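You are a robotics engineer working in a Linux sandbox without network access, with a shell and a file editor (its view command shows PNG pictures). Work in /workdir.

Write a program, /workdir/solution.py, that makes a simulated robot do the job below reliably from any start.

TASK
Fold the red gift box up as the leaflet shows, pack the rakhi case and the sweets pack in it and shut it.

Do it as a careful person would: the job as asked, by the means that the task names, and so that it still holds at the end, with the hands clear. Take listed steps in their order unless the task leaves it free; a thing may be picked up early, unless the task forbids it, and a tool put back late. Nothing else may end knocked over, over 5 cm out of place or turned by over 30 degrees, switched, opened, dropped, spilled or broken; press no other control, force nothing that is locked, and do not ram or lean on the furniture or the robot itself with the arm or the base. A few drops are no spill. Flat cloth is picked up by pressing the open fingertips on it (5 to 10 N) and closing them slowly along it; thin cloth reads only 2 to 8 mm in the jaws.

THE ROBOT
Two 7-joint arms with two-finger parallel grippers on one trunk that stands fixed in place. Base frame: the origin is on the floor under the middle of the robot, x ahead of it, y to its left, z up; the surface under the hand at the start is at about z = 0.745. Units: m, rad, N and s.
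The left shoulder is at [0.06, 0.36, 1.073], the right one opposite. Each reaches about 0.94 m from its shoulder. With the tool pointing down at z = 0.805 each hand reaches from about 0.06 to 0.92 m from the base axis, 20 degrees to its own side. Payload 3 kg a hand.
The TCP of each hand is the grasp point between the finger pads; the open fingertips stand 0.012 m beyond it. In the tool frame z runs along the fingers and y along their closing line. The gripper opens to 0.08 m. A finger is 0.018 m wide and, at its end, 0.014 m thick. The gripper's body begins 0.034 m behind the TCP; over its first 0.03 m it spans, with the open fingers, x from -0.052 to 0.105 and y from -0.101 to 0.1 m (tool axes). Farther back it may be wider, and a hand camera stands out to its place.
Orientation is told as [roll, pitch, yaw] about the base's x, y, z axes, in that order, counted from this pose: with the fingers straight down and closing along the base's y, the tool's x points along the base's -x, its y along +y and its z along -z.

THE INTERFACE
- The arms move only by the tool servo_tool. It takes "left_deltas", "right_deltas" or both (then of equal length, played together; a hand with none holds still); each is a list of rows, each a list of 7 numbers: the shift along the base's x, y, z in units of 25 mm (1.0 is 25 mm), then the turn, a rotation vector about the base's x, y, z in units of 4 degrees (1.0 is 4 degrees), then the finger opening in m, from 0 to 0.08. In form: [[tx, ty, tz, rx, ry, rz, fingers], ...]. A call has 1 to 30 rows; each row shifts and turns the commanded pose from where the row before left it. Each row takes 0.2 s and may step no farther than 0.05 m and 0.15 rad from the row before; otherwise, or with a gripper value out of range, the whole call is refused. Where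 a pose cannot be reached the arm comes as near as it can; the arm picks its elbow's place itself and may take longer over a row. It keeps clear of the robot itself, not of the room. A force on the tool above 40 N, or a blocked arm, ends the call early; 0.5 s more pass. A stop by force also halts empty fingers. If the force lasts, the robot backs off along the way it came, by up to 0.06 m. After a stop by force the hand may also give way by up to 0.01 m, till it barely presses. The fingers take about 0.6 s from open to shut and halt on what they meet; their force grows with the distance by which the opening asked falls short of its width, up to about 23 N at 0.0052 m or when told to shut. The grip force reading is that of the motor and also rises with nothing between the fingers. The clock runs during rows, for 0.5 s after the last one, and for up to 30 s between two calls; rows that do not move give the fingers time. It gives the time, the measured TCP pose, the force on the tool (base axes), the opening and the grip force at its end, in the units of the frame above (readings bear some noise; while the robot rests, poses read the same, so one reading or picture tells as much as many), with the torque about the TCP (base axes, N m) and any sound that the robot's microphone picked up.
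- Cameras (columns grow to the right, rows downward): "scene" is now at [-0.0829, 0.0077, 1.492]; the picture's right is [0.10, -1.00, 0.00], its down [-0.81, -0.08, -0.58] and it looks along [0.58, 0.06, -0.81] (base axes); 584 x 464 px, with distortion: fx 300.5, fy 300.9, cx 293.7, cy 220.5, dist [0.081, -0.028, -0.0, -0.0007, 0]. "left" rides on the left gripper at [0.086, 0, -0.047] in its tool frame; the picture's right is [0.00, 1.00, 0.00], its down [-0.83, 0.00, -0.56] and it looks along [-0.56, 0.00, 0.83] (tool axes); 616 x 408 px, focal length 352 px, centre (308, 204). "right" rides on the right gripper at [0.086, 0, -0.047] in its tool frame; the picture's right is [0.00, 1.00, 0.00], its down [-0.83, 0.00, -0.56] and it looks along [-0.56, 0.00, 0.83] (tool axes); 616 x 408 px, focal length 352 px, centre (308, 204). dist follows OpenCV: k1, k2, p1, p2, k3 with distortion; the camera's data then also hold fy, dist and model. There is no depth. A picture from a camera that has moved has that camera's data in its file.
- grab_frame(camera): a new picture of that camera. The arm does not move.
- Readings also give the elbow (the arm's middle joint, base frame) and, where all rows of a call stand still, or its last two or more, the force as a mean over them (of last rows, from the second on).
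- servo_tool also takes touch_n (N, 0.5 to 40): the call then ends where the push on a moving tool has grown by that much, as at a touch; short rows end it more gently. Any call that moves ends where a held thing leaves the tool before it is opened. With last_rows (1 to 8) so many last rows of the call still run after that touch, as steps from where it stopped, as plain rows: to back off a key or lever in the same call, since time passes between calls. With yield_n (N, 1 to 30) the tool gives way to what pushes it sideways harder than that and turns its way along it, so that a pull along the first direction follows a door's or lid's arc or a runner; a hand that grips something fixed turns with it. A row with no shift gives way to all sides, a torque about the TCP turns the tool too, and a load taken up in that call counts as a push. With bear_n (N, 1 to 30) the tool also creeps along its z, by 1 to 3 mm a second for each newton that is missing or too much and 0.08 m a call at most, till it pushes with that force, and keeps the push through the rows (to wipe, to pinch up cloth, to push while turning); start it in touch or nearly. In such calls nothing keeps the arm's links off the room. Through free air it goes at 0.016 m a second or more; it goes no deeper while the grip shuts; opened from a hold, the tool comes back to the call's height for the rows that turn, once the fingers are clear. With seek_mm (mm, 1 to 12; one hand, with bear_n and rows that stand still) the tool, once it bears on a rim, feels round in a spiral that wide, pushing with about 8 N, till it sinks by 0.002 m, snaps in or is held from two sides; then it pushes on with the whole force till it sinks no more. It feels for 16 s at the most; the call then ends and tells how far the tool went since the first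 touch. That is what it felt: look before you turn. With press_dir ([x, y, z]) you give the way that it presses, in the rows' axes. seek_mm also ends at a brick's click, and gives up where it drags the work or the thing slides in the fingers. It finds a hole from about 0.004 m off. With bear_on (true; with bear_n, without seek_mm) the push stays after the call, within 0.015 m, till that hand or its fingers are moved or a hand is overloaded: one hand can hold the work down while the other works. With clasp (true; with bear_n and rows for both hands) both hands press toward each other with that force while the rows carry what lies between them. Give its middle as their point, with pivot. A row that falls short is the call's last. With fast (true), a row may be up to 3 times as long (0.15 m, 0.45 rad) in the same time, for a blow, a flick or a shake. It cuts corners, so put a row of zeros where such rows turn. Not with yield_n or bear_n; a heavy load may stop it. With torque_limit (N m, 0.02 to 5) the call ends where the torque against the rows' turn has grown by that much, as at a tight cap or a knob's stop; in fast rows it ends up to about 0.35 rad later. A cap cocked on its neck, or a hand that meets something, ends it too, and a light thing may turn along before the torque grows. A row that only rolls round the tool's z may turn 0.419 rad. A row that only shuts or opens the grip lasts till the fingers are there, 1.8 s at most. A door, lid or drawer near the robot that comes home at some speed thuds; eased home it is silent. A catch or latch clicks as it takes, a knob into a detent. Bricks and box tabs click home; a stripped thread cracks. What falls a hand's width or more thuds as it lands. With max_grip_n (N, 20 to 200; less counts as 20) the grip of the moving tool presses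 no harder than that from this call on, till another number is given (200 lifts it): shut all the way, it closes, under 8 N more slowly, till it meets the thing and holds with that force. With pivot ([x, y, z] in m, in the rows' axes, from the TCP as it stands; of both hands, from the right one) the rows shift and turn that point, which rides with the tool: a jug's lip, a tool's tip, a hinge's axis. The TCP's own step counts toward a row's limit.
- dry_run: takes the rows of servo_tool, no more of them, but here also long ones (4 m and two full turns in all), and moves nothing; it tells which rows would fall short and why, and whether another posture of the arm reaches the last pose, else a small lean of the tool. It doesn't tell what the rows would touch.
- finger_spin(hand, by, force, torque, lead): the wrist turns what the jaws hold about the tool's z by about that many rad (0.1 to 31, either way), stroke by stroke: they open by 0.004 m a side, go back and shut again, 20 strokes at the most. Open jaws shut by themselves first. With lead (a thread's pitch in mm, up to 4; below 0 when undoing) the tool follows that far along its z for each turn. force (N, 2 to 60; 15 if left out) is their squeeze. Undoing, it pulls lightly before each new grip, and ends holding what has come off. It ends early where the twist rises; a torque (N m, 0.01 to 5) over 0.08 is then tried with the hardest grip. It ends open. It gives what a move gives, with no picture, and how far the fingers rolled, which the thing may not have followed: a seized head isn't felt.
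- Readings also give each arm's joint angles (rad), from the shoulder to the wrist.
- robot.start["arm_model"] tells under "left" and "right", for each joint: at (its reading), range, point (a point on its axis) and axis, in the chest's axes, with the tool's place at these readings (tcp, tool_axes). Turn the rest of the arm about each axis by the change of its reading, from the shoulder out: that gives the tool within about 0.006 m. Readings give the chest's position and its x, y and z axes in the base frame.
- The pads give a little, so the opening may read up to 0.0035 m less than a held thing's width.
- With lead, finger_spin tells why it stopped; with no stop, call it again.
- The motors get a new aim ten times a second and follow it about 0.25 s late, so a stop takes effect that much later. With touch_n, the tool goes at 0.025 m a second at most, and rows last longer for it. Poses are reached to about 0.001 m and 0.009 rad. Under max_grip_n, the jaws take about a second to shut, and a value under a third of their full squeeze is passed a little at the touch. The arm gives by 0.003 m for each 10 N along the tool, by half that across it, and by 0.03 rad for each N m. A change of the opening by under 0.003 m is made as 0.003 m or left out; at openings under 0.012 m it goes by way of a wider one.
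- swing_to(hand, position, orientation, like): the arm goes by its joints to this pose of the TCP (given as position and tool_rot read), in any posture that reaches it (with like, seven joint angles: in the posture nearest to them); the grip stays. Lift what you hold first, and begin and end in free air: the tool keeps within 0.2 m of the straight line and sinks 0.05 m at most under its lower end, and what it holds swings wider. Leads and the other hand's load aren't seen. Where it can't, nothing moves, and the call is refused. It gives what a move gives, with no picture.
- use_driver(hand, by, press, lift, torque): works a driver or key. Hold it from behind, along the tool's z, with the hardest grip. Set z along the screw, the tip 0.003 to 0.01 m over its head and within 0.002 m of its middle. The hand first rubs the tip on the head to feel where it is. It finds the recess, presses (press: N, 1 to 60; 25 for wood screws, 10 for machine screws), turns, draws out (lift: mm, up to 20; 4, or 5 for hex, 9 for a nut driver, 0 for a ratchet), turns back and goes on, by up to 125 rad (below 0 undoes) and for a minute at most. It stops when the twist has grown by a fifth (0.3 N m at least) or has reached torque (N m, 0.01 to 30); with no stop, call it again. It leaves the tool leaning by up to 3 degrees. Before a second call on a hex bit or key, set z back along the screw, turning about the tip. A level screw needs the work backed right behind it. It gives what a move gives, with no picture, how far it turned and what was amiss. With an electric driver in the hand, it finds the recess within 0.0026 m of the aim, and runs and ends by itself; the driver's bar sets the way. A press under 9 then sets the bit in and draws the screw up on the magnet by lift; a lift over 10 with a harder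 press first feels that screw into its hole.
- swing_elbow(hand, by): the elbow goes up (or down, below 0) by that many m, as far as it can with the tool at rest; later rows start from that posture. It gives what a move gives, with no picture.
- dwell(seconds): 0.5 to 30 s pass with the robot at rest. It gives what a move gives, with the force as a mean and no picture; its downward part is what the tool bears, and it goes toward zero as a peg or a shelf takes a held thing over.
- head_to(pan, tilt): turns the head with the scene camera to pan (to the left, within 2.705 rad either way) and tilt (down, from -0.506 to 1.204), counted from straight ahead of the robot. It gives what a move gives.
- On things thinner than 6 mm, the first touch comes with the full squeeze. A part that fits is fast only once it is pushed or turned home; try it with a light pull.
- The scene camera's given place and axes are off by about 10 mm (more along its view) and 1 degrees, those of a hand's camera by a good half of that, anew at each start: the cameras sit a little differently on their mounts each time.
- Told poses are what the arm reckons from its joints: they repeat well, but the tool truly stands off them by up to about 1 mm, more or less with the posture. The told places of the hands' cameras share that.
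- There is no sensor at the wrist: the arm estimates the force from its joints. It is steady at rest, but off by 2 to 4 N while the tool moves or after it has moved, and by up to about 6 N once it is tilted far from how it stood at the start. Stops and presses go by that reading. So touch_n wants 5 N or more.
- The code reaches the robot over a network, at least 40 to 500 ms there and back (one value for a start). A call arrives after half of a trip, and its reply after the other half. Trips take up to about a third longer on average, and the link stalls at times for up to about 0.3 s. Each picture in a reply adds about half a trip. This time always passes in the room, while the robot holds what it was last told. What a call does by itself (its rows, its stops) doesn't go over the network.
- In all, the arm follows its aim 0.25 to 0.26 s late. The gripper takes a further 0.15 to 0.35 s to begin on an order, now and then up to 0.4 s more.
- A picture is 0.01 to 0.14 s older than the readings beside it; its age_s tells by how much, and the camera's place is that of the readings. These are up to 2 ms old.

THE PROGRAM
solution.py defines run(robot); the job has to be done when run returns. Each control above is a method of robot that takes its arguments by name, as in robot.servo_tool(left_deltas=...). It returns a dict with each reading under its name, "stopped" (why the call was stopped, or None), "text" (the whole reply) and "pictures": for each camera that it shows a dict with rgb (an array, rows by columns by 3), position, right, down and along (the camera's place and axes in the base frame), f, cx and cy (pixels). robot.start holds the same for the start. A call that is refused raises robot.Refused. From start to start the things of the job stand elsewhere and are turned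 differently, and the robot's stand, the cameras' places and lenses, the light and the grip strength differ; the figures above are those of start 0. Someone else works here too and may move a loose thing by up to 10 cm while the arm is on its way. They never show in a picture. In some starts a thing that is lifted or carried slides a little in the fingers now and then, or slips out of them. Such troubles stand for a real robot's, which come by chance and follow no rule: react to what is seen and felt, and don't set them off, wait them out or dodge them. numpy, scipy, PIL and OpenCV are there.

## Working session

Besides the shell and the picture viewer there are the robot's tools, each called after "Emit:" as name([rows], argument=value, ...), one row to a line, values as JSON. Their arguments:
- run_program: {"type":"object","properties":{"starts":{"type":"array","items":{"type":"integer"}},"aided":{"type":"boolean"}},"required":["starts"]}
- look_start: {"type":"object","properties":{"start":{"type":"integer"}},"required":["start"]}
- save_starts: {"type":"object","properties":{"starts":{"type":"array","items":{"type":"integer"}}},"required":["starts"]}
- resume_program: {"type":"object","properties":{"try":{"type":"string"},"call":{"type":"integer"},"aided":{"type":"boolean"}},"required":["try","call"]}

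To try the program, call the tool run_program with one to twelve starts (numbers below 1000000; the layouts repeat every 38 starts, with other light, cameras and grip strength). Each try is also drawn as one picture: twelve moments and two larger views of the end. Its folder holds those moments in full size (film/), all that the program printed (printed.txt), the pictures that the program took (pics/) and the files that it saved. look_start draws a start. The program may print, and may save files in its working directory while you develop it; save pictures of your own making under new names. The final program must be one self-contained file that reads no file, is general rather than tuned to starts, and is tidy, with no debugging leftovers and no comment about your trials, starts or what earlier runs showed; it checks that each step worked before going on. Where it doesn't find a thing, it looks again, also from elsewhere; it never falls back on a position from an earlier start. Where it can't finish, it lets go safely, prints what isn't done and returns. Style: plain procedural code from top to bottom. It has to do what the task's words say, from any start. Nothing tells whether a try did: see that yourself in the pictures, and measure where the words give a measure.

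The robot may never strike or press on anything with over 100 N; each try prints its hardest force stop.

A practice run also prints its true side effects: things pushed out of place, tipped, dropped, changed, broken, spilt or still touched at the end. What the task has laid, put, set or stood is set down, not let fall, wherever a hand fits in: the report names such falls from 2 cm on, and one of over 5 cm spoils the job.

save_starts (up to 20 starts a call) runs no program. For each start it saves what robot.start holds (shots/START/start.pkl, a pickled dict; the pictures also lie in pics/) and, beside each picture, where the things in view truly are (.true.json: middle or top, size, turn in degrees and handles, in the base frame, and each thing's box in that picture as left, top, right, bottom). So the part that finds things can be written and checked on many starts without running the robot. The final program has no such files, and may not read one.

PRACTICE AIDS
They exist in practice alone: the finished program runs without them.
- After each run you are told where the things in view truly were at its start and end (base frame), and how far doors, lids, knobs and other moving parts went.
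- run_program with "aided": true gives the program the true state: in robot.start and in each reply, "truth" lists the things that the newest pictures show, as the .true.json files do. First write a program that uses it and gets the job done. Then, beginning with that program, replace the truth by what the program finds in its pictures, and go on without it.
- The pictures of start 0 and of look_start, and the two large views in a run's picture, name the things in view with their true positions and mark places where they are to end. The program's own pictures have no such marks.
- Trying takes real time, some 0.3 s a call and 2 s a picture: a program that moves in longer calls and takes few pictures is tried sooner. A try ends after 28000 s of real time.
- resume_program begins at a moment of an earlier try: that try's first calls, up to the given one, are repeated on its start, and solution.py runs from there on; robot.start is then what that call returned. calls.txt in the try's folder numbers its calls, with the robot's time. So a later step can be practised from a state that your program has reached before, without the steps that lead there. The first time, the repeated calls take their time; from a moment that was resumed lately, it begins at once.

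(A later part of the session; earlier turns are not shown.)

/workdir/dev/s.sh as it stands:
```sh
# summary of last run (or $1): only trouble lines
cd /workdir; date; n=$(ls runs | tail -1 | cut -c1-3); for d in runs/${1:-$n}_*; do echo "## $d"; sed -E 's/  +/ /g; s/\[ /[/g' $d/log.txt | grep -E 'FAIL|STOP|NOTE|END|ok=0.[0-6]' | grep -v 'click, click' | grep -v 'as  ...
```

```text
truly, at the start (base frame, m): red gift box middle [0.493, 0.012, 0.746], turned -86.0 degrees; rakhi case middle [0.437, 0.301, 0.754], turned -63.0 degrees; red gift box inside top [0.494, 0.012, 0.748], turned -86.0 degrees; sweets pack middle [0.448, -0.276, 0.754], turned 27.0 degrees; orange t-shirt middle [0.671, 0.454, 0.777], its own corners (two of the hem, then the upper outer ends) [[0.592, 0.45, 0.746], [0.664, 0.458, 0.746], [0.72, 0.356, 0.746], [0.616, 0.531, 0.746]], the middle of its top edge [0.755, 0.432, 0.75], 20% lying open; red gift box right side middle [0.5, -0.092, 0.746], turned to 0.0 degrees (shut 90.0, open 0.0); red gift box right back ear middle [0.598, -0.086, 0.746], turned to 0.0 degrees (shut 90.0, open 0.0); red gift box left back ear middle [0.584, 0.122, 0.746], turned to 0.0 degrees (shut 90.0, open 0.0); red gift box right front ear middle [0.398, -0.099, 0.746], turned to -0.0 degrees (shut 90.0, open 0.0); red gift box left lid wing middle [0.682, 0.118, 0.746], turned to 0.0 degrees (shut 90.0, open 0.0); red gift box left side middle [0.486, 0.116, 0.746], turned to 0.0 degrees (shut 90.0, open 0.0); red gift box right lid wing middle [0.695, -0.069, 0.746], turned to 0.0 degrees (shut 90.0, open 0.0); red gift box back wall middle [0.592, 0.018, 0.746], turned to -0.0 degrees (shut 90.0, open 0.0); red gift box front wall middle [0.394, 0.005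, 0.746], turned to -0.0 degrees (shut 90.0, open 0.0); red gift box left front ear middle [0.384, 0.109, 0.746], turned to -0.0 degrees (shut 90.0, open 0.0); red gift box wall top middle [0.368, 0.003, 0.746], turned to -0.0 degrees (shut 90.0, open 0.0)
truly, at the end (base frame, m): red gift box wall top middle [0.436, 0.136, 0.792], turned to 87.3 degrees (shut 90.0, open 0.0); red gift box lid flap middle [0.436, 0.128, 0.775], turned to 87.1 degrees (shut 90.0, open 0.0); red gift box front wall middle [0.436, 0.14, 0.769], turned to 89.3 degrees (shut 90.0, open 0.0); red gift box back wall middle [0.437, -0.015, 0.769], turned to 87.2 degrees (shut 90.0, open 0.0); red gift box inner wall middle [0.436, 0.132, 0.77], turned to 91.8 degrees (shut 90.0, open 0.0); red gift box lid middle [0.437, 0.056, 0.792], turned to 92.3 degrees (shut 90.0, open 0.0); red gift box right lid wing middle [0.361, 0.058, 0.775], turned to 94.5 degrees (shut 90.0, open 0.0); red gift box left lid wing middle [0.513, 0.059, 0.775], turned to 92.9 degrees (shut 90.0, open 0.0); red gift box left side middle [0.519, 0.063, 0.769], turned to 89.1 degrees (shut 90.0, open 0.0); red gift box right side middle [0.355, 0.062, 0.769], turned to 89.1 degrees (shut 90.0, open 0.0); orange t-shirt middle [0.671, 0.454, 0.777], its own corners (two of the hem, then the upper outer ends) [[0.592, 0.45, 0.746], [0.664, 0.458, 0.746], [0.72, 0.356, 0.746], [0.616, 0.531, 0.746]], the middle of its top edge [0.755, 0.432, 0.75], 20% lying open
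truly, parts that move: red gift box right side turns from 90 (shut) to 0 (open) degrees: 0 at the start, 0 to 148.6 on the way, 89.1 at the end; red gift box right back ear turns from 90 (shut) to 0 (open) degrees: 0 at the start, -36.4 to 154.9 on the way, 89.3 at the end; red gift box left back ear turns from 90 (shut) to 0 (open) degrees: 0 at the start, -35.2 to 154 on the way, 89.3 at the end; red gift box right front ear turns from 90 (shut) to 0 (open) degrees: -0 at the start, -36.4 to 149.3 on the way, 89.6 at the end; red gift box left lid wing turns from 90 (shut) to 0 (open) degrees: 0 at the start, 0 to 158.1 on the way, 92.9 at the end; red gift box left side turns from 90 (shut) to 0 (open) degrees: 0 at the start, 0 to 148.3 on the way, 89.1 at the end; red gift box right lid wing turns from 90 (shut) to 0 (open) degrees: 0 at the start, 0 to 160.8 on the way, 94.5 at the end; red gift box back wall turns from 90 (shut) to 0 (open) degrees: -0 at the start, -1.3 to 90.6 on the way, 87.2 at the end
The box is folded, packed and shut.

start 27: the program ran to its end; ended at 1168 s after 597 calls; force stops 0; side effects: none; picture: runs/093_start27/film.png
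truly, at the start (base frame, m): red gift box middle [0.487, -0.029, 0.746], turned -60.0 degrees; rakhi case middle [0.524, 0.245, 0.754], turned 9.0 degrees; red gift box inside top [0.489, -0.028, 0.748], turned -60.0 degrees; sweets pack middle [0.516, -0.255, 0.754], turned -151.0 degrees; red gift box left lid wing middle [0.611, 0.15, 0.746], turned to 0.0 degrees (shut 90.0, open 0.0); red gift box right front ear middle [0.451, -0.17, 0.746], turned to -0.0 degrees (shut 90.0, open 0.0); red gift box left back ear middle [0.521, 0.11, 0.746], turned to 0.0 degrees (shut 90.0, open 0.0); red gift box right side middle [0.539, -0.12, 0.746], turned to 0.0 degrees (shut 90.0, open 0.0); red gift box lid middle [0.655, 0.067, 0.746], turned to 0.0 degrees (shut 90.0, open 0.0); red gift box back wall middle [0.573, 0.02, 0.746], turned to -0.0 degrees (shut 90.0, open 0.0); red gift box front wall middle [0.401, -0.078, 0.746], turned to -0.0 degrees (shut 90.0, open 0.0); red gift box lid flap middle [0.733, 0.111, 0.746], turned to 0.0 degrees (shut 90.0, open 0.0); red gift box wall top middle [0.379, -0.091, 0.746], turned to -0.0 degrees (shut 90.0, open 0.0); red gift box inner wall middle [0.356, -0.104, 0.746], turned to 0.0 degrees (shut 90.0, open 0.0); red gift box left side middle [0.435, 0.061, 0.746], turned to 0.0 degrees (shut 90.0, open 0.0); red gift box right back ear middle [0.624, -0.07, 0.746], turned to 0.0 degrees (shut 90.0, open 0.0)
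truly, at the end (base frame, m): red gift box wall top middle [0.44, 0.134, 0.792], turned to 87.8 degrees (shut 90.0, open 0.0); red gift box lid flap middle [0.44, 0.126, 0.776], turned to 87.4 degrees (shut 90.0, open 0.0); red gift box front wall middle [0.44, 0.138, 0.769], turned to 89.3 degrees (shut 90.0, open 0.0); red gift box inner wall middle [0.44, 0.13, 0.77], turned to 91.3 degrees (shut 90.0, open 0.0); red gift box back wall middle [0.44, -0.017, 0.769], turned to 87.1 degrees (shut 90.0, open 0.0); red gift box lid middle [0.44, 0.054, 0.793], turned to 91.9 degrees (shut 90.0, open 0.0); red gift box left lid wing middle [0.516, 0.057, 0.776], turned to 94.1 degrees (shut 90.0, open 0.0); red gift box right lid wing middle [0.365, 0.057, 0.776], turned to 94.7 degrees (shut 90.0, open 0.0); red gift box right side middle [0.359, 0.061, 0.769], turned to 90.5 degrees (shut 90.0, open 0.0); red gift box left side middle [0.522, 0.061, 0.769], turned to 89.1 degrees (shut 90.0, open 0.0); orange t-shirt middle [0.721, 0.454, 0.777], its own corners (two of the hem, then the upper outer ends) [[0.642, 0.45, 0.746], [0.714, 0.458, 0.746], [0.77, 0.356, 0.746], [0.666, 0.531, 0.746]], the middle of its top edge [0.805, 0.432, 0.75], 20% lying open
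truly, parts that move: red gift box left lid wing turns from 90 (shut) to 0 (open) degrees: 0 at the start, 0 to 160 on the way, 94.1 at the end; red gift box right front ear turns from 90 (shut) to 0 (open) degrees: -0 at the start, -47.7 to 151.6 on the way, 89.6 at the end; red gift box left back ear turns from 90 (shut) to 0 (open) degrees: 0 at the start, -28.2 to 153.6 on the way, 89.3 at the end; red gift box right side turns from 90 (shut) to 0 (open) degrees: 0 at the start, 0 to 151.4 on the way, 90.5 at the end; red gift box lid turns from 90 (shut) to 0 (open) degrees: 0 at the start, -1.1 to 91.9 on the way, 91.9 at the end; red gift box back wall turns from 90 (shut) to 0 (open) degrees: -0 at the start, -1.7 to 90.6 on the way, 87.1 at the end; red gift box front wall turns from 90 (shut) to 0 (open) degrees: -0 at the start, -0 to 90.6 on the way, 89.3 at the end; red gift box lid flap turns from 90 (shut) to 0 (open) degrees: 0 at the start, 0 to 105.8 on the way, 87.4 at the end
The box is folded, packed and shut.

start 29: the program ran to its end; ended at 1336 s after 592 calls; force stops 0; side effects: none; picture: runs/093_start29/film.png
truly, at the start (base frame, m): red gift box middle [0.464, -0.005, 0.746], turned -74.0 degrees; rakhi case middle [0.501, 0.258, 0.754], turned 60.0 degrees; red gift box inside top [0.466, -0.004, 0.748], turned -74.0 degrees; sweets pack middle [0.437, -0.28, 0.754], turned -83.0 degrees; red gift box left back ear middle [0.531, 0.122, 0.746], turned to 0.0 degrees (shut 90.0, open 0.0); red gift box left lid wing middle [0.627, 0.14, 0.746], turned to 0.0 degrees (shut 90.0, open 0.0); orange t-shirt middle [0.671, 0.455, 0.777], its own corners (two of the hem, then the upper outer ends) [[0.592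, 0.45, 0.746], [0.664, 0.458, 0.746], [0.72, 0.356, 0.746], [0.616, 0.532, 0.746]], the middle of its top edge [0.755, 0.432, 0.75], 20% lying open; red gift box left side middle [0.436, 0.095, 0.746], turned to 0.0 degrees (shut 90.0, open 0.0); red gift box right back ear middle [0.588, -0.078, 0.746], turned to 0.0 degrees (shut 90.0, open 0.0); red gift box right side middle [0.493, -0.105, 0.746], turned to 0.0 degrees (shut 90.0, open 0.0); red gift box back wall middle [0.56, 0.023, 0.746], turned to -0.0 degrees (shut 90.0, open 0.0); red gift box lid middle [0.65, 0.048, 0.746], turned to 0.0 degrees (shut 90.0, open 0.0); red gift box right lid wing middle [0.679, -0.041, 0.746], turned to 0.0 degrees (shut 90.0, open 0.0); red gift box right front ear middle [0.395, -0.133, 0.746], turned to -0.0 degrees (shut 90.0, open 0.0); red gift box lid flap middle [0.736, 0.073, 0.746], turned to 0.0 degrees (shut 90.0, open 0.0); red gift box left front ear middle [0.338, 0.067, 0.746], turned to -0.0 degrees (shut 90.0, open 0.0)
truly, at the end (base frame, m): red gift box wall top middle [0.44, 0.135, 0.792], turned to 88.0 degrees (shut 90.0, open 0.0); red gift box lid flap middle [0.44, 0.127, 0.776], turned to 87.6 degrees (shut 90.0, open 0.0); red gift box front wall middle [0.44, 0.138, 0.769], turned to 89.3 degrees (shut 90.0, open 0.0); red gift box inner wall middle [0.44, 0.131, 0.77], turned to 91.1 degrees (shut 90.0, open 0.0); red gift box back wall middle [0.44, -0.016, 0.769], turned to 87.1 degrees (shut 90.0, open 0.0); red gift box lid middle [0.44, 0.054, 0.793], turned to 91.7 degrees (shut 90.0, open 0.0); red gift box left lid wing middle [0.515, 0.057, 0.776], turned to 95.3 degrees (shut 90.0, open 0.0); red gift box right lid wing middle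 [0.364, 0.058, 0.776], turned to 94.3 degrees (shut 90.0, open 0.0); red gift box left side middle [0.522, 0.061, 0.769], turned to 89.1 degrees (shut 90.0, open 0.0); red gift box right side middle [0.358, 0.062, 0.769], turned to 89.1 degrees (shut 90.0, open 0.0); orange t-shirt middle [0.671, 0.455, 0.777], its own corners (two of the hem, then the upper outer ends) [[0.592, 0.45, 0.746], [0.664, 0.458, 0.746], [0.72, 0.356, 0.746], [0.616, 0.532, 0.746]], the middle of its top edge [0.755, 0.432, 0.75], 20% lying open
truly, parts that move: red gift box left back ear turns from 90 (shut) to 0 (open) degrees: 0 at the start, -28.1 to 153 on the way, 89.3 at the end; red gift box left lid wing turns from 90 (shut) to 0 (open) degrees: 0 at the start, 0 to 162 on the way, 95.3 at the end; red gift box left side turns from 90 (shut) to 0 (open) degrees: 0 at the start, 0 to 146.7 on the way, 89.1 at the end; red gift box right back ear turns from 90 (shut) to 0 (open) degrees: 0 at the start, -33.2 to 154.4 on the way, 89.3 at the end; red gift box right side turns from 90 (shut) to 0 (open) degrees: 0 at the start, 0 to 147.8 on the way, 89.1 at the end; red gift box back wall turns from 90 (shut) to 0 (open) degrees: -0 at the start, -1.5 to 90.6 on the way, 87.1 at the end; red gift box lid turns from 90 (shut) to 0 (open) degrees: 0 at the start, -1.4 to 91.7 on the way, 91.7 at the end; red gift box right lid wing turns from 90 (shut) to 0 (open) degrees: 0 at the start, 0 to 160.1 on the way, 94.3 at the end
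The box is folded, packed and shut.

start 30: the program ran to its end; ended at 1103 s after 597 calls; force stops 0; side effects: none; picture: runs/093_start30/film.png
truly, at the start (base frame, m): red gift box middle [0.494, -0.116, 0.746], turned -62.0 degrees; rakhi case middle [0.49, 0.235, 0.754], turned -178.0 degrees; red gift box inside top [0.495, -0.115, 0.748], turned -62.0 degrees; sweets pack middle [0.541, -0.309, 0.754], turned 60.0 degrees; red gift box left lid wing middle [0.622, 0.06, 0.746], turned to 0.0 degrees (shut 90.0, open 0.0); red gift box left back ear middle [0.532, 0.023, 0.746], turned to 0.0 degrees (shut 90.0, open 0.0); red gift box lid middle [0.664, -0.024, 0.746], turned to 0.0 degrees (shut 90.0, open 0.0); red gift box back wall middle [0.581, -0.069, 0.746], turned to -0.0 degrees (shut 90.0, open 0.0); red gift box lid flap middle [0.743, 0.018, 0.746], turned to 0.0 degrees (shut 90.0, open 0.0); red gift box left side middle [0.445, -0.024, 0.746], turned to 0.0 degrees (shut 90.0, open 0.0); red gift box right lid wing middle [0.711, -0.106, 0.746], turned to 0.0 degrees (shut 90.0, open 0.0); red gift box right front ear middle [0.453, -0.255, 0.746], turned to -0.0 degrees (shut 90.0, open 0.0); red gift box right side middle [0.543, -0.207, 0.746], turned to 0.0 degrees (shut 90.0, open 0.0); red gift box right back ear middle [0.63, -0.161, 0.746], turned to 0.0 degrees (shut 90.0, open 0.0); red gift box left front ear middle [0.355, -0.072, 0.746], turned to -0.0 degrees (shut 90.0, open 0.0); orange t-shirt middle [0.721, 0.404, 0.777], its own corners (two of the hem, then the upper outer ends) [[0.642, 0.4, 0.746], [0.714, 0.408, 0.746], [0.77, 0.306, 0.746], [0.666, 0.481, 0.746]], the middle of its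 top edge [0.805, 0.382, 0.75], 20% lying open
truly, at the end (base frame, m): red gift box wall top middle [0.437, 0.135, 0.792], turned to 86.1 degrees (shut 90.0, open 0.0); red gift box lid flap middle [0.437, 0.127, 0.777], turned to 87.7 degrees (shut 90.0, open 0.0); red gift box front wall middle [0.437, 0.139, 0.769], turned to 89.3 degrees (shut 90.0, open 0.0); red gift box inner wall middle [0.437, 0.132, 0.77], turned to 92.9 degrees (shut 90.0, open 0.0); red gift box back wall middle [0.438, -0.016, 0.769], turned to 87.1 degrees (shut 90.0, open 0.0); red gift box lid middle [0.438, 0.055, 0.793], turned to 91.6 degrees (shut 90.0, open 0.0); red gift box left lid wing middle [0.514, 0.058, 0.776], turned to 93.2 degrees (shut 90.0, open 0.0); red gift box right lid wing middle [0.362, 0.058, 0.776], turned to 95.1 degrees (shut 90.0, open 0.0); red gift box left side middle [0.52, 0.062, 0.769], turned to 89.0 degrees (shut 90.0, open 0.0); red gift box right side middle [0.356, 0.062, 0.769], turned to 90.1 degrees (shut 90.0, open 0.0); orange t-shirt middle [0.721, 0.404, 0.777], its own corners (two of the hem, then the upper outer ends) [[0.642, 0.4, 0.746], [0.714, 0.408, 0.746], [0.77, 0.306, 0.746], [0.666, 0.481, 0.746]], the middle of its top edge [0.805, 0.382, 0.75], 20% lying open
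truly, parts that move: red gift box left lid wing turns from 90 (shut) to 0 (open) degrees: 0 at the start, 0 to 158.7 on the way, 93.2 at the end; red gift box left back ear turns from 90 (shut) to 0 (open) degrees: 0 at the start, -31 to 153.1 on the way, 89.3 at the end; red gift box lid turns from 90 (shut) to 0 (open) degrees: 0 at the start, -0.9 to 91.6 on the way, 91.6 at the end; red gift box back wall turns from 90 (shut) to 0 (open) degrees: -0 at the start, -1.8 to 90.6 on the way, 87.1 at the end; red gift box lid flap turns from 90 (shut) to 0 (open) degrees: 0 at the start, 0 to 106.9 on the way, 87.7 at the end; red gift box left side turns from 90 (shut) to 0 (open) degrees: 0 at the start, 0 to 147.3 on the way, 89 at the end; red gift box right lid wing turns from 90 (shut) to 0 (open) degrees: 0 at the start, 0 to 162 on the way, 95.1 at the end; red gift box right front ear turns from 90 (shut) to 0 (open) degrees: -0 at the start, -41.9 to 152.1 on the way, 89.6 at the end
The box is folded, packed and shut.

start 32: the program ran to its end; ended at 1131 s after 590 calls; force stops 0; side effects: none; picture: runs/093_start32/film.png
truly, at the start (base frame, m): red gift box middle [0.534, 0.056, 0.746], turned -85.0 degrees; rakhi case middle [0.541, 0.302, 0.754], turned -16.0 degrees; red gift box inside top [0.536, 0.056, 0.748], turned -85.0 degrees; sweets pack middle [0.561, -0.209, 0.754], turned 150.0 degrees; red gift box right side middle [0.543, -0.048, 0.746], turned to 0.0 degrees (shut 90.0, open 0.0); red gift box right front ear middle [0.441, -0.056, 0.746], turned to -0.0 degrees (shut 90.0, open 0.0); red gift box right back ear middle [0.641, -0.04, 0.746], turned to 0.0 degrees (shut 90.0, open 0.0); red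 gift box left back ear middle [0.624, 0.167, 0.746], turned to 0.0 degrees (shut 90.0, open 0.0); red gift box front wall middle [0.435, 0.048, 0.746], turned to -0.0 degrees (shut 90.0, open 0.0); orange t-shirt middle [0.771, 0.455, 0.777], its own corners (two of the hem, then the upper outer ends) [[0.692, 0.45, 0.746], [0.764, 0.458, 0.746], [0.82, 0.356, 0.746], [0.716, 0.532, 0.746]], the middle of its top edge [0.855, 0.432, 0.75], 20% lying open; red gift box left side middle [0.526, 0.16, 0.746], turned to 0.0 degrees (shut 90.0, open 0.0); red gift box wall top middle [0.41, 0.046, 0.746], turned to -0.0 degrees (shut 90.0, open 0.0); red gift box inner wall middle [0.384, 0.044, 0.746], turned to 0.0 degrees (shut 90.0, open 0.0); red gift box left lid wing middle [0.722, 0.165, 0.746], turned to 0.0 degrees (shut 90.0, open 0.0); red gift box back wall middle [0.633, 0.064, 0.746], turned to -0.0 degrees (shut 90.0, open 0.0); red gift box right lid wing middle [0.737, -0.022, 0.746], turned to 0.0 degrees (shut 90.0, open 0.0)
truly, at the end (base frame, m): red gift box wall top middle [0.472, 0.133, 0.792], turned to 89.2 degrees (shut 90.0, open 0.0); red gift box lid flap middle [0.472, 0.125, 0.776], turned to 87.5 degrees (shut 90.0, open 0.0); red gift box front wall middle [0.472, 0.136, 0.769], turned to 89.3 degrees (shut 90.0, open 0.0); red gift box inner wall middle [0.472, 0.129, 0.769], turned to 89.9 degrees (shut 90.0, open 0.0); red gift box back wall middle [0.472, -0.018, 0.769], turned to 87.1 degrees (shut 90.0, open 0.0); red gift box lid middle [0.472, 0.052, 0.793], turned to 91.9 degrees (shut 90.0, open 0.0); red gift box left lid wing middle [0.548, 0.056, 0.776], turned to 93.9 degrees (shut 90.0, open 0.0); red gift box right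 lid wing middle [0.396, 0.055, 0.776], turned to 94.9 degrees (shut 90.0, open 0.0); red gift box left side middle [0.553, 0.06, 0.769], turned to 90.2 degrees (shut 90.0, open 0.0); red gift box right side middle [0.39, 0.059, 0.769], turned to 90.0 degrees (shut 90.0, open 0.0); orange t-shirt middle [0.771, 0.455, 0.777], its own corners (two of the hem, then the upper outer ends) [[0.692, 0.45, 0.746], [0.764, 0.458, 0.746], [0.82, 0.356, 0.746], [0.716, 0.532, 0.746]], the middle of its top edge [0.855, 0.432, 0.75], 20% lying open
truly, parts that move: red gift box right side turns from 90 (shut) to 0 (open) degrees: 0 at the start, 0 to 149.4 on the way, 90 at the end; red gift box right front ear turns from 90 (shut) to 0 (open) degrees: -0 at the start, -39.8 to 148.1 on the way, 89.6 at the end; red gift box right back ear turns from 90 (shut) to 0 (open) degrees: 0 at the start, -39.8 to 155.8 on the way, 89.4 at the end; red gift box left back ear turns from 90 (shut) to 0 (open) degrees: 0 at the start, -44.6 to 158.6 on the way, 89.4 at the end; red gift box front wall turns from 90 (shut) to 0 (open) degrees: -0 at the start, -0 to 90.6 on the way, 89.3 at the end; red gift box left side turns from 90 (shut) to 0 (open) degrees: 0 at the start, 0 to 150.6 on the way, 90.2 at the end; red gift box wall top turns from 90 (shut) to 0 (open) degrees: -0 at the start, -0 to 98.4 on the way, 89.2 at the end; red gift box inner wall turns from 90 (shut) to 0 (open) degrees: 0 at the start, -0.3 to 100.3 on the way, 89.9 at the end
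The box is folded, packed and shut.

start 33: the program ran to its end; ended at 1319 s after 599 calls; force stops 0; side effects: none; picture: runs/093_start33/film.png
truly, at the start (base frame, m): red gift box middle [0.53, -0.009, 0.746], turned -85.0 degrees; rakhi case middle [0.509, 0.176, 0.754], turned 25.0 degrees; red gift box inside top [0.532, -0.009, 0.748], turned -85.0 degrees; sweets pack middle [0.553, -0.234, 0.754], turned -75.0 degrees; red gift box right back ear middle [0.638, -0.104, 0.746], turned to 0.0 degrees (shut 90.0, open 0.0); red gift box right side middle [0.54, -0.113, 0.746], turned to 0.0 degrees (shut 90.0, open 0.0); red gift box left back ear middle [0.619, 0.103, 0.746], turned to 0.0 degrees (shut 90.0, open 0.0); red gift box right lid wing middle [0.734, -0.085, 0.746], turned to 0.0 degrees (shut 90.0, open 0.0); red gift box left side middle [0.521, 0.094, 0.746], turned to 0.0 degrees (shut 90.0, open 0.0); red gift box left lid wing middle [0.717, 0.102, 0.746], turned to 0.0 degrees (shut 90.0, open 0.0); red gift box right front ear middle [0.438, -0.122, 0.746], turned to -0.0 degrees (shut 90.0, open 0.0); red gift box back wall middle [0.629, 0.0, 0.746], turned to -0.0 degrees (shut 90.0, open 0.0); red gift box left front ear middle [0.42, 0.085, 0.746], turned to -0.0 degrees (shut 90.0, open 0.0); red gift box lid middle [0.723, 0.008, 0.746], turned to 0.0 degrees (shut 90.0, open 0.0); orange t-shirt middle [0.721, 0.405, 0.777], its own corners (two of the hem, then the upper outer ends) [[0.642, 0.4, 0.746], [0.714, 0.408, 0.746], [0.77, 0.306, 0.746], [0.666, 0.482, 0.746]], the middle of its top edge [0.805, 0.382, 0.75], 20% lying open; red gift box front wall middle [0.431, -0.018, 0.746], turned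 to -0.0 degrees (shut 90.0, open 0.0)
truly, at the end (base frame, m): red gift box wall top middle [0.438, 0.134, 0.792], turned to 87.6 degrees (shut 90.0, open 0.0); red gift box back wall middle [0.437, -0.017, 0.769], turned to 87.2 degrees (shut 90.0, open 0.0); red gift box front wall middle [0.438, 0.138, 0.769], turned to 89.3 degrees (shut 90.0, open 0.0); red gift box lid flap middle [0.438, 0.126, 0.773], turned to 86.5 degrees (shut 90.0, open 0.0); red gift box inner wall middle [0.438, 0.131, 0.77], turned to 91.5 degrees (shut 90.0, open 0.0); red gift box lid middle [0.437, 0.054, 0.791], turned to 93.1 degrees (shut 90.0, open 0.0); red gift box right lid wing middle [0.362, 0.057, 0.774], turned to 96.3 degrees (shut 90.0, open 0.0); red gift box left lid wing middle [0.513, 0.056, 0.774], turned to 94.0 degrees (shut 90.0, open 0.0); red gift box right side middle [0.356, 0.062, 0.769], turned to 89.8 degrees (shut 90.0, open 0.0); red gift box left side middle [0.519, 0.06, 0.769], turned to 89.3 degrees (shut 90.0, open 0.0); orange t-shirt middle [0.721, 0.405, 0.777], its own corners (two of the hem, then the upper outer ends) [[0.642, 0.4, 0.746], [0.714, 0.408, 0.746], [0.77, 0.306, 0.746], [0.666, 0.482, 0.746]], the middle of its top edge [0.805, 0.382, 0.75], 20% lying open
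truly, parts that move: red gift box right back ear turns from 90 (shut) to 0 (open) degrees: 0 at the start, -41.7 to 156.4 on the way, 89.4 at the end; red gift box right side turns from 90 (shut) to 0 (open) degrees: 0 at the start, 0 to 149.8 on the way, 89.8 at the end; red gift box left back ear turns from 90 (shut) to 0 (open) degrees: 0 at the start, -34 to 158.4 on the way, 89.3 at the end; red gift box right lid wing turns from 90 (shut) to 0 (open) degrees: 0 at the start, 0 to 163.5 on the way, 96.3 at the end; red gift box left side turns from 90 (shut) to 0 (open) degrees: 0 at the start, 0 to 148 on the way, 89.3 at the end; red gift box left lid wing turns from 90 (shut) to 0 (open) degrees: 0 at the start, 0 to 159.6 on the way, 94 at the end; red gift box right front ear turns from 90 (shut) to 0 (open) degrees: -0 at the start, -41.7 to 149.5 on the way, 89.6 at the end; red gift box back wall turns from 90 (shut) to 0 (open) degrees: -0 at the start, -1.3 to 90.6 on the way, 87.2 at the end
The box is folded, packed and shut.

start 34: the program ran to its end; ended at 1198 s after 596 calls; force stops 0; side effects: none; picture: runs/093_start34/film.png
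truly, at the start (base frame, m): red gift box middle [0.484, -0.021, 0.746], turned -68.0 degrees; rakhi case middle [0.527, 0.191, 0.754], turned -153.0 degrees; red gift box inside top [0.485, -0.02, 0.748], turned -68.0 degrees; sweets pack middle [0.518, -0.281, 0.754], turned -135.0 degrees; red gift box right side middle [0.523, -0.117, 0.746], turned to 0.0 degrees (shut 90.0, open 0.0); red gift box right back ear middle [0.615, -0.079, 0.746], turned to 0.0 degrees (shut 90.0, open 0.0); red gift box right front ear middle [0.429, -0.156, 0.746], turned to -0.0 degrees (shut 90.0, open 0.0); red gift box left back ear middle [0.536, 0.113, 0.746], turned to 0.0 degrees (shut 90.0, open 0.0); red gift box left lid wing middle [0.629, 0.141, 0.746], turned to 0.0 degrees (shut 90.0, open 0.0); red gift box right lid wing middle [0.701, -0.033, 0.746], turned to 0.0 degrees (shut 90.0, open 0.0); red gift box left side middle [0.444, 0.076, 0.746], turned to 0.0 degrees (shut 90.0, open 0.0); orange t-shirt middle [0.721, 0.405, 0.777], its own corners (two of the hem, then the upper outer ends) [[0.642, 0.4, 0.746], [0.714, 0.408, 0.746], [0.77, 0.306, 0.746], [0.666, 0.482, 0.746]], the middle of its top edge [0.805, 0.382, 0.75], 20% lying open; red gift box back wall middle [0.576, 0.017, 0.746], turned to -0.0 degrees (shut 90.0, open 0.0); red gift box lid middle [0.663, 0.053, 0.746], turned to 0.0 degrees (shut 90.0, open 0.0); red gift box front wall middle [0.392, -0.059, 0.746], turned to -0.0 degrees (shut 90.0, open 0.0); red gift box wall top middle [0.368, -0.068, 0.746], turned to -0.0 degrees (shut 90.0, open 0.0)
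truly, at the end (base frame, m): red gift box wall top middle [0.44, 0.135, 0.792], turned to 87.3 degrees (shut 90.0, open 0.0); red gift box lid flap middle [0.44, 0.126, 0.774], turned to 86.9 degrees (shut 90.0, open 0.0); red gift box front wall middle [0.44, 0.138, 0.769], turned to 89.3 degrees (shut 90.0, open 0.0); red gift box inner wall middle [0.44, 0.131, 0.77], turned to 91.8 degrees (shut 90.0, open 0.0); red gift box back wall middle [0.44, -0.017, 0.769], turned to 87.2 degrees (shut 90.0, open 0.0); red gift box lid middle [0.44, 0.054, 0.792], turned to 92.6 degrees (shut 90.0, open 0.0); red gift box right lid wing middle [0.365, 0.057, 0.775], turned to 96.5 degrees (shut 90.0, open 0.0); red gift box left lid wing middle [0.516, 0.057, 0.775], turned to 93.8 degrees (shut 90.0, open 0.0); red gift box left side middle [0.521, 0.061, 0.769], turned to 89.8 degrees (shut 90.0, open 0.0); red gift box right side middle [0.358, 0.061, 0.769], turned to 90.2 degrees (shut 90.0, open 0.0); orange t-shirt middle [0.721, 0.405, 0.777], its own corners (two of the hem, then the upper outer ends) [[0.642, 0.4, 0.746], [0.714, 0.408, 0.746], [0.77, 0.306, 0.746], [0.666, 0.482, 0.746]], the middle of its top edge [0.805, 0.382, 0.75], 20% lying open
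truly, parts that move: red gift box right side turns from 90 (shut) to 0 (open) degrees: 0 at the start, 0 to 150 on the way, 90.2 at the end; red gift box right back ear turns from 90 (shut) to 0 (open) degrees: 0 at the start, -42.3 to 154.7 on the way, 89.4 at the end; red gift box right front ear turns from 90 (shut) to 0 (open) degrees: -0 at the start, -42.3 to 149.3 on the way, 89.6 at the end; red gift box left back ear turns from 90 (shut) to 0 (open) degrees: 0 at the start, -38.8 to 156.5 on the way, 89.4 at the end; red gift box left lid wing turns from 90 (shut) to 0 (open) degrees: 0 at the start, 0 to 159.2 on the way, 93.8 at the end; red gift box right lid wing turns from 90 (shut) to 0 (open) degrees: 0 at the start, 0 to 163.8 on the way, 96.5 at the end; red gift box left side turns from 90 (shut) to 0 (open) degrees: 0 at the start, 0 to 149.1 on the way, 89.8 at the end; red gift box back wall turns from 90 (shut) to 0 (open) degrees: -0 at the start, -1.3 to 90.6 on the way, 87.2 at the end
The box is folded, packed and shut.

start 35: the program ran to its end; ended at 1243 s after 594 calls; force stops 0; side effects: none; picture: runs/093_start35/film.png
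truly, at the start (base frame, m): red gift box middle [0.542, -0.133, 0.746], turned -85.0 degrees; rakhi case middle [0.569, 0.1, 0.754], turned -169.0 degrees; red gift box inside top [0.544, -0.133, 0.748], turned -85.0 degrees; sweets pack middle [0.558, -0.33, 0.754], turned 9.0 degrees; red gift box right front ear middle [0.45, -0.246, 0.746], turned to -0.0 degrees (shut 90.0, open 0.0); red gift box right side middle [0.551, -0.237, 0.746], turned to 0.0 degrees (shut 90.0, open 0.0); red gift box left back ear middle [0.632, -0.021, 0.746], turned to 0.0 degrees (shut 90.0, open 0.0); red gift box left side middle [0.533, -0.03, 0.746], turned to 0.0 degrees (shut 90.0, open 0.0); red gift box left lid wing middle [0.729, -0.023, 0.746], turned to 0.0 degrees (shut 90.0, open 0.0); red gift box right back ear middle [0.65, -0.228, 0.746], turned to 0.0 degrees (shut 90.0, open 0.0); red gift box left front ear middle [0.432, -0.039, 0.746], turned to -0.0 degrees (shut 90.0, open 0.0); orange t-shirt middle [0.771, 0.355, 0.777], its own corners (two of the hem, then the upper outer ends) [[0.692, 0.35, 0.746], [0.764, 0.358, 0.746], [0.82, 0.256, 0.746], [0.716, 0.432, 0.746]], the middle of its top edge [0.855, 0.332, 0.75], 20% lying open; red gift box back wall middle [0.641, -0.125, 0.746], turned to -0.0 degrees (shut 90.0, open 0.0); red gift box front wall middle [0.443, -0.142, 0.746], turned to -0.0 degrees (shut 90.0, open 0.0); red gift box wall top middle [0.418, -0.144, 0.746], turned to -0.0 degrees (shut 90.0, open 0.0); red gift box lid middle [0.735, -0.117, 0.746], turned to 0.0 degrees (shut 90.0, open 0.0)
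truly, at the end (base frame, m): red gift box wall top middle [0.472, 0.136, 0.792], turned to 87.1 degrees (shut 90.0, open 0.0); red gift box lid flap middle [0.472, 0.127, 0.777], turned to 87.6 degrees (shut 90.0, open 0.0); red gift box front wall middle [0.472, 0.139, 0.769], turned to 89.3 degrees (shut 90.0, open 0.0); red gift box back wall middle [0.472, -0.016, 0.769], turned to 87.1 degrees (shut 90.0, open 0.0); red gift box inner wall middle [0.472, 0.132, 0.77], turned to 92.0 degrees (shut 90.0, open 0.0); red gift box lid middle [0.472, 0.055, 0.793], turned to 91.6 degrees (shut 90.0, open 0.0); red gift box left lid wing middle [0.548, 0.058, 0.776], turned to 93.9 degrees (shut 90.0, open 0.0); red gift box right lid wing middle [0.396, 0.058, 0.776], turned to 93.6 degrees (shut 90.0, open 0.0); red gift box left side middle [0.554, 0.062, 0.769], turned to 89.1 degrees (shut 90.0, open 0.0); red gift box right side middle [0.391, 0.062, 0.769], turned to 90.0 degrees (shut 90.0, open 0.0); orange t-shirt middle [0.771, 0.355, 0.777], its own corners (two of the hem, then the upper outer ends) [[0.692, 0.35, 0.746], [0.764, 0.358, 0.746], [0.82, 0.256, 0.746], [0.716, 0.432, 0.746]], the middle of its top edge [0.855, 0.332, 0.75], 20% lying open
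truly, parts that move: red gift box right front ear turns from 90 (shut) to 0 (open) degrees: -0 at the start, -40.2 to 149.7 on the way, 89.6 at the end; red gift box right side turns from 90 (shut) to 0 (open) degrees: 0 at the start, 0 to 149.5 on the way, 90 at the end; red gift box left back ear turns from 90 (shut) to 0 (open) degrees: 0 at the start, -35.1 to 152.6 on the way, 89.3 at the end; red gift box left side turns from 90 (shut) to 0 (open) degrees: 0 at the start, 0 to 148.3 on the way, 89.1 at the end; red gift box left lid wing turns from 90 (shut) to 0 (open) degrees: 0 at the start, 0 to 160 on the way, 93.9 at the end; red gift box right back ear turns from 90 (shut) to 0 (open) degrees: 0 at the start, -40.1 to 153.5 on the way, 89.4 at the end; red gift box left front ear turns from 90 (shut) to 0 (open) degrees: -0 at the start, -35.2 to 151.1 on the way, 89.6 at the end; red gift box back wall turns from 90 (shut) to 0 (open) degrees: -0 at the start, -1.5 to 90.6 on the way, 87.1 at the end
The box is folded, packed and shut.

start 37: the program ran to its end; ended at 1112 s after 593 calls; force stops 0; side effects: none; picture: runs/093_start37/film.png
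truly, at the start (base frame, m): red gift box middle [0.568, 0.056, 0.746], turned -81.0 degrees; rakhi case middle [0.541, 0.35, 0.754], turned -109.0 degrees; red gift box inside top [0.57, 0.057, 0.748], turned -81.0 degrees; sweets pack middle [0.593, -0.123, 0.754], turned 106.0 degrees; orange t-shirt middle [0.771, 0.505, 0.777], its own corners (two of the hem, then the upper outer ends) [[0.692, 0.5, 0.746], [0.764, 0.508, 0.746], [0.82, 0.406, 0.746], [0.716, 0.582, 0.746]], the middle of its top edge [0.855, 0.482, 0.75], 20% lying open; red gift box left back ear middle [0.648, 0.175, 0.746], turned to 0.0 degrees (shut 90.0, open 0.0); red gift box left side middle [0.551, 0.159, 0.746], turned to 0.0 degrees (shut 90.0, open 0.0); red gift box left lid wing middle [0.746, 0.181, 0.746], turned to 0.0 degrees (shut 90.0, open 0.0); red gift box right side middle [0.585, -0.046, 0.746], turned to 0.0 degrees (shut 90.0, open 0.0); red gift box left front ear middle [0.451, 0.142, 0.746], turned to -0.0 degrees (shut 90.0, open 0.0); red gift box right back ear middle [0.682, -0.03, 0.746], turned to 0.0 degrees (shut 90.0, open 0.0); red gift box right front ear middle [0.485, -0.063, 0.746], turned to -0.0 degrees (shut 90.0, open 0.0); red gift box back wall middle [0.666, 0.073, 0.746], turned to -0.0 degrees (shut 90.0, open 0.0); red gift box right lid wing middle [0.777, -0.004, 0.746], turned to 0.0 degrees (shut 90.0, open 0.0); red gift box lid middle [0.759, 0.088, 0.746], turned to 0.0 degrees (shut 90.0, open 0.0); red gift box front wall middle [0.47, 0.04, 0.746], turned to -0.0 degrees (shut 90.0, open 0.0)
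truly, at the end (base frame, m): red gift box wall top middle [0.472, 0.135, 0.792], turned to 88.4 degrees (shut 90.0, open 0.0); red gift box lid flap middle [0.472, 0.126, 0.777], turned to 87.8 degrees (shut 90.0, open 0.0); red gift box front wall middle [0.472, 0.138, 0.769], turned to 89.3 degrees (shut 90.0, open 0.0); red gift box back wall middle [0.472, -0.017, 0.769], turned to 87.1 degrees (shut 90.0, open 0.0); red gift box inner wall middle [0.472, 0.131, 0.77], turned to 90.6 degrees (shut 90.0, open 0.0); red gift box lid middle [0.472, 0.054, 0.793], turned to 91.4 degrees (shut 90.0, open 0.0); red gift box right lid wing middle [0.396, 0.057, 0.776], turned to 93.3 degrees (shut 90.0, open 0.0); red gift box left lid wing middle [0.548, 0.057, 0.776], turned to 93.0 degrees (shut 90.0, open 0.0); red gift box left side middle [0.554, 0.061, 0.769], turned to 89.8 degrees (shut 90.0, open 0.0); red gift box right side middle [0.391, 0.061, 0.769], turned to 90.1 degrees (shut 90.0, open 0.0)
truly, parts that move: red gift box left back ear turns from 90 (shut) to 0 (open) degrees: 0 at the start, -34.2 to 158.2 on the way, 89.4 at the end; red gift box left side turns from 90 (shut) to 0 (open) degrees: 0 at the start, 0 to 148.1 on the way, 89.8 at the end; red gift box left lid wing turns from 90 (shut) to 0 (open) degrees: 0 at the start, 0 to 158.3 on the way, 93 at the end; red gift box right side turns from 90 (shut) to 0 (open) degrees: 0 at the start, 0 to 148.2 on the way, 90.1 at the end; red gift box left front ear turns from 90 (shut) to 0 (open) degrees: -0 at the start, -34.3 to 151.7 on the way, 89.6 at the end; red gift box right back ear turns from 90 (shut) to 0 (open) degrees: 0 at the start, -34.8 to 153.9 on the way, 89.4 at the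 end; red gift box right front ear turns from 90 (shut) to 0 (open) degrees: -0 at the start, -34.9 to 146.9 on the way, 89.6 at the end; red gift box back wall turns from 90 (shut) to 0 (open) degrees: -0 at the start, -1.8 to 90.6 on the way, 87.1 at the end
The box is folded, packed and shut.
```

```bash
cd /workdir && cp -r src dev/src_093 && bash dev/s.sh 093 200 | head -80
```

```text
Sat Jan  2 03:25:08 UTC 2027
## runs/093_start19
 STOP #58 set_down<clear_table stopped in row 3 (right hand): the force on the tool changed by as much as was a [0.01, -0.29, 0.12, 2.44, 0.04, 0.98, -1.46] [0.29, 0.34, -0.2, 2.7, 0.59, 0.12, -0.49]
END t=1280 box(438,64,-180) err(-0.0,-0.1,-0.7) LS=89 RS=90 LFE=90 RFE=90 LBE=89 RBE=89 FW=89 WT=87 IW=92 BW=87 LID=92 LW=92 RW=96 FL=88 edge 249.0
## runs/093_start21
 STOP #279 roll_over<roll_front stopped in row 3 (right hand): the held thing left the tool; the commanded pose [0.38, 0.68, 0.12, 1.99, 0.29, 0.39, -1.39] [0.31, 0.49, 0.3, 2.39, -0.48, 0.31, -0.52]
END t=1130 box(472,63,-180) err(0.3,-0.4,-0.1) LS=90 RS=90 LFE=90 RFE=90 LBE=89 RBE=89 FW=89 WT=89 IW=90 BW=87 LID=93 LW=94 RW=97 FL=86 edge 349.0
## runs/093_start25
 STOP #313 roll_over<roll_front stopped in row 3 (right hand): the held thing left the tool; the commanded pose [0.37, 0.69, 0.13, 1.99, 0.29, 0.39, -1.38] [0.24, 0.49, 0.34, 2.4, -0.54, 0.32, -0.49]
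END t=1172 box(471,59,-180) err(-0.7,-0.6,0.5) LS=89 RS=89 LFE=90 RFE=90 LBE=89 RBE=89 FW=89 WT=87 IW=92 BW=87 LID=92 LW=93 RW=94 FL=87 edge 347.0
## runs/093_start26
 STOP #561 set_down<put_in_tray stopped in row 13 (right hand): the force on the tool changed by as much as was [0.36, -0.29, -0.22, 2.44, -0.08, 0.98, -1.39] [0.37, 0.54, 0.34, 2.27, -0.45, 0.4, -0.4
END t=1119 box(437,63,-179) err(-0.1,0.2,0.6) LS=89 RS=89 LFE=90 RFE=90 LBE=89 RBE=89 FW=89 WT=87 IW=92 BW=87 LID=92 LW=93 RW=94 FL=87 edge 249.0
## runs/093_start27
 STOP #515 set_down<put_in_tray stopped in row 13 (left hand): the force on the tool changed by as much as was a [0.51, 0.49, 0.26, 2.38, -0.38, 0.32, -0.46] [0.31, -0.28, -0.17, 2.44, -0.06, 0.98, -1
END t=1167 box(440,60,-180) err(0.1,-0.8,0.0) LS=89 RS=90 LFE=90 RFE=90 LBE=89 RBE=89 FW=89 WT=88 IW=91 BW=87 LID=92 LW=94 RW=95 FL=87 edge 297.0
## runs/093_start29
 STOP #278 roll_over<roll_front stopped in row 3 (right hand): the held thing left the tool; the commanded pose [0.45, 0.63, 0.11, 2.1, 0.36, 0.31, -1.32] [0.04, 0.49, 0.51, 2.48, -0.82, 0.32, -0.35]
 STOP #509 set_down<put_in_tray stopped in row 13 (left hand): the force on the tool changed by as much as was a [0.42, 0.5, 0.34, 2.37, -0.51, 0.34, -0.37] [0.38, -0.29, -0.23, 2.44, -0.07, 0.99, -1.
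END t=1334 box(440,61,-180) err(-0.1,-1.3,-0.1) LS=89 RS=89 LFE=90 RFE=90 LBE=89 RBE=89 FW=89 WT=88 IW=91 BW=87 LID=92 LW=95 RW=94 FL=88 edge 247.0
## runs/093_start30
 STOP #284 roll_over<roll_front stopped in row 3 (right hand): the held thing left the tool; the commanded pose [0.35, 0.65, 0.18, 2.08, 0.26, 0.34, -1.34] [0.29, 0.45, 0.32, 2.47, -0.54, 0.27, -0.45]
END t=1102 box(438,62,-180) err(0.4,0.5,0.2) LS=89 RS=90 LFE=90 RFE=90 LBE=89 RBE=89 FW=89 WT=86 IW=93 BW=87 LID=92 LW=93 RW=95 FL=88 edge 299.0
## runs/093_start32
 STOP #279 roll_over<roll_front stopped in row 3 (right hand): the held thing left the tool; the commanded pose [0.23, 0.69, 0.24, 2.01, 0.11, 0.38, -1.32] [0.25, 0.51, 0.38, 2.37, -0.56, 0.34, -0.39]
END t=1131 box(472,60,-180) err(0.4,-0.4,0.1) LS=90 RS=90 LFE=90 RFE=90 LBE=89 RBE=89 FW=89 WT=89 IW=90 BW=87 LID=92 LW=94 RW=95 FL=88 edge 349.0
## runs/093_start33
END t=1317 box(437,61,-181) err(-0.1,0.5,0.3) LS=89 RS=90 LFE=90 RFE=90 LBE=89 RBE=89 FW=89 WT=88 IW=92 BW=87 LID=93 LW=94 RW=96 FL=86 edge 297.0
## runs/093_start34
 STOP #58 set_down<clear_table stopped in row 3 (right hand): the force on the tool changed by as much as was a [-0.09, -0.29, 0.22, 2.44, 0.08, 0.98, -1.49] [0.09, 0.32, -0.08, 2.73, 0.19, 0.1, -0.18
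END t=1198 box(440,61,-180) err(-0.4,0.1,0.2) LS=90 RS=90 LFE=90 RFE=90 LBE=89 RBE=89 FW=89 WT=87 IW=92 BW=87 LID=93 LW=94 RW=96 FL=87 edge 299.0
## runs/093_start35
 STOP #376 swing<tip_box stopped in row 6 (right hand): the force on the tool changed by as much as was a [0.37, 0.45, 0.07, 1.81, -0.04, 0.89, -1.11] [0.86, 0.34, -0.07, 2.59, 0.1, 0.21, -0.88]
 STOP #544 set_down<put_in_tray stopped in row 13 (right hand): the force on the tool changed by as much as was [0.35, -0.29, -0.2, 2.44, -0.07, 0.98, -1.37] [0.35, 0.6, 0.32, 2.17, -0.45, 0.44, -0.53
END t=1242 box(473,62,-180) err(0.8,-0.3,0.1) LS=89 RS=90 LFE=90 RFE=90 LBE=89 RBE=89 FW=89 WT=87 IW=92 BW=87 LID=92 LW=94 RW=94 FL=88 edge 349.0
## runs/093_start37
 STOP #60 set_down<clear_table stopped in row 3 (right hand): the force on the tool changed by as much as was a [0.33, -0.29, -0.19, 2.44, -0.07, 0.98, -1.39] [0.42, 0.4, -0.32, 2.6, 0.69, 0.2, -0.56]
#475 t=883 survey ok=0.12 box(463,71,-174) err(-7.1,3.7,5.9) BW=29 LID=0/-0 FL=62/63 0.4s
END t=1112 box(472,62,-180) err(0.5,0.8,0.1) LS=90 RS=90 LFE=90 RFE=90 LBE=89 RBE=89 FW=89 WT=88 IW=91 BW=87 LID=91 LW=93 RW=93 FL=88 edge 349.0
```

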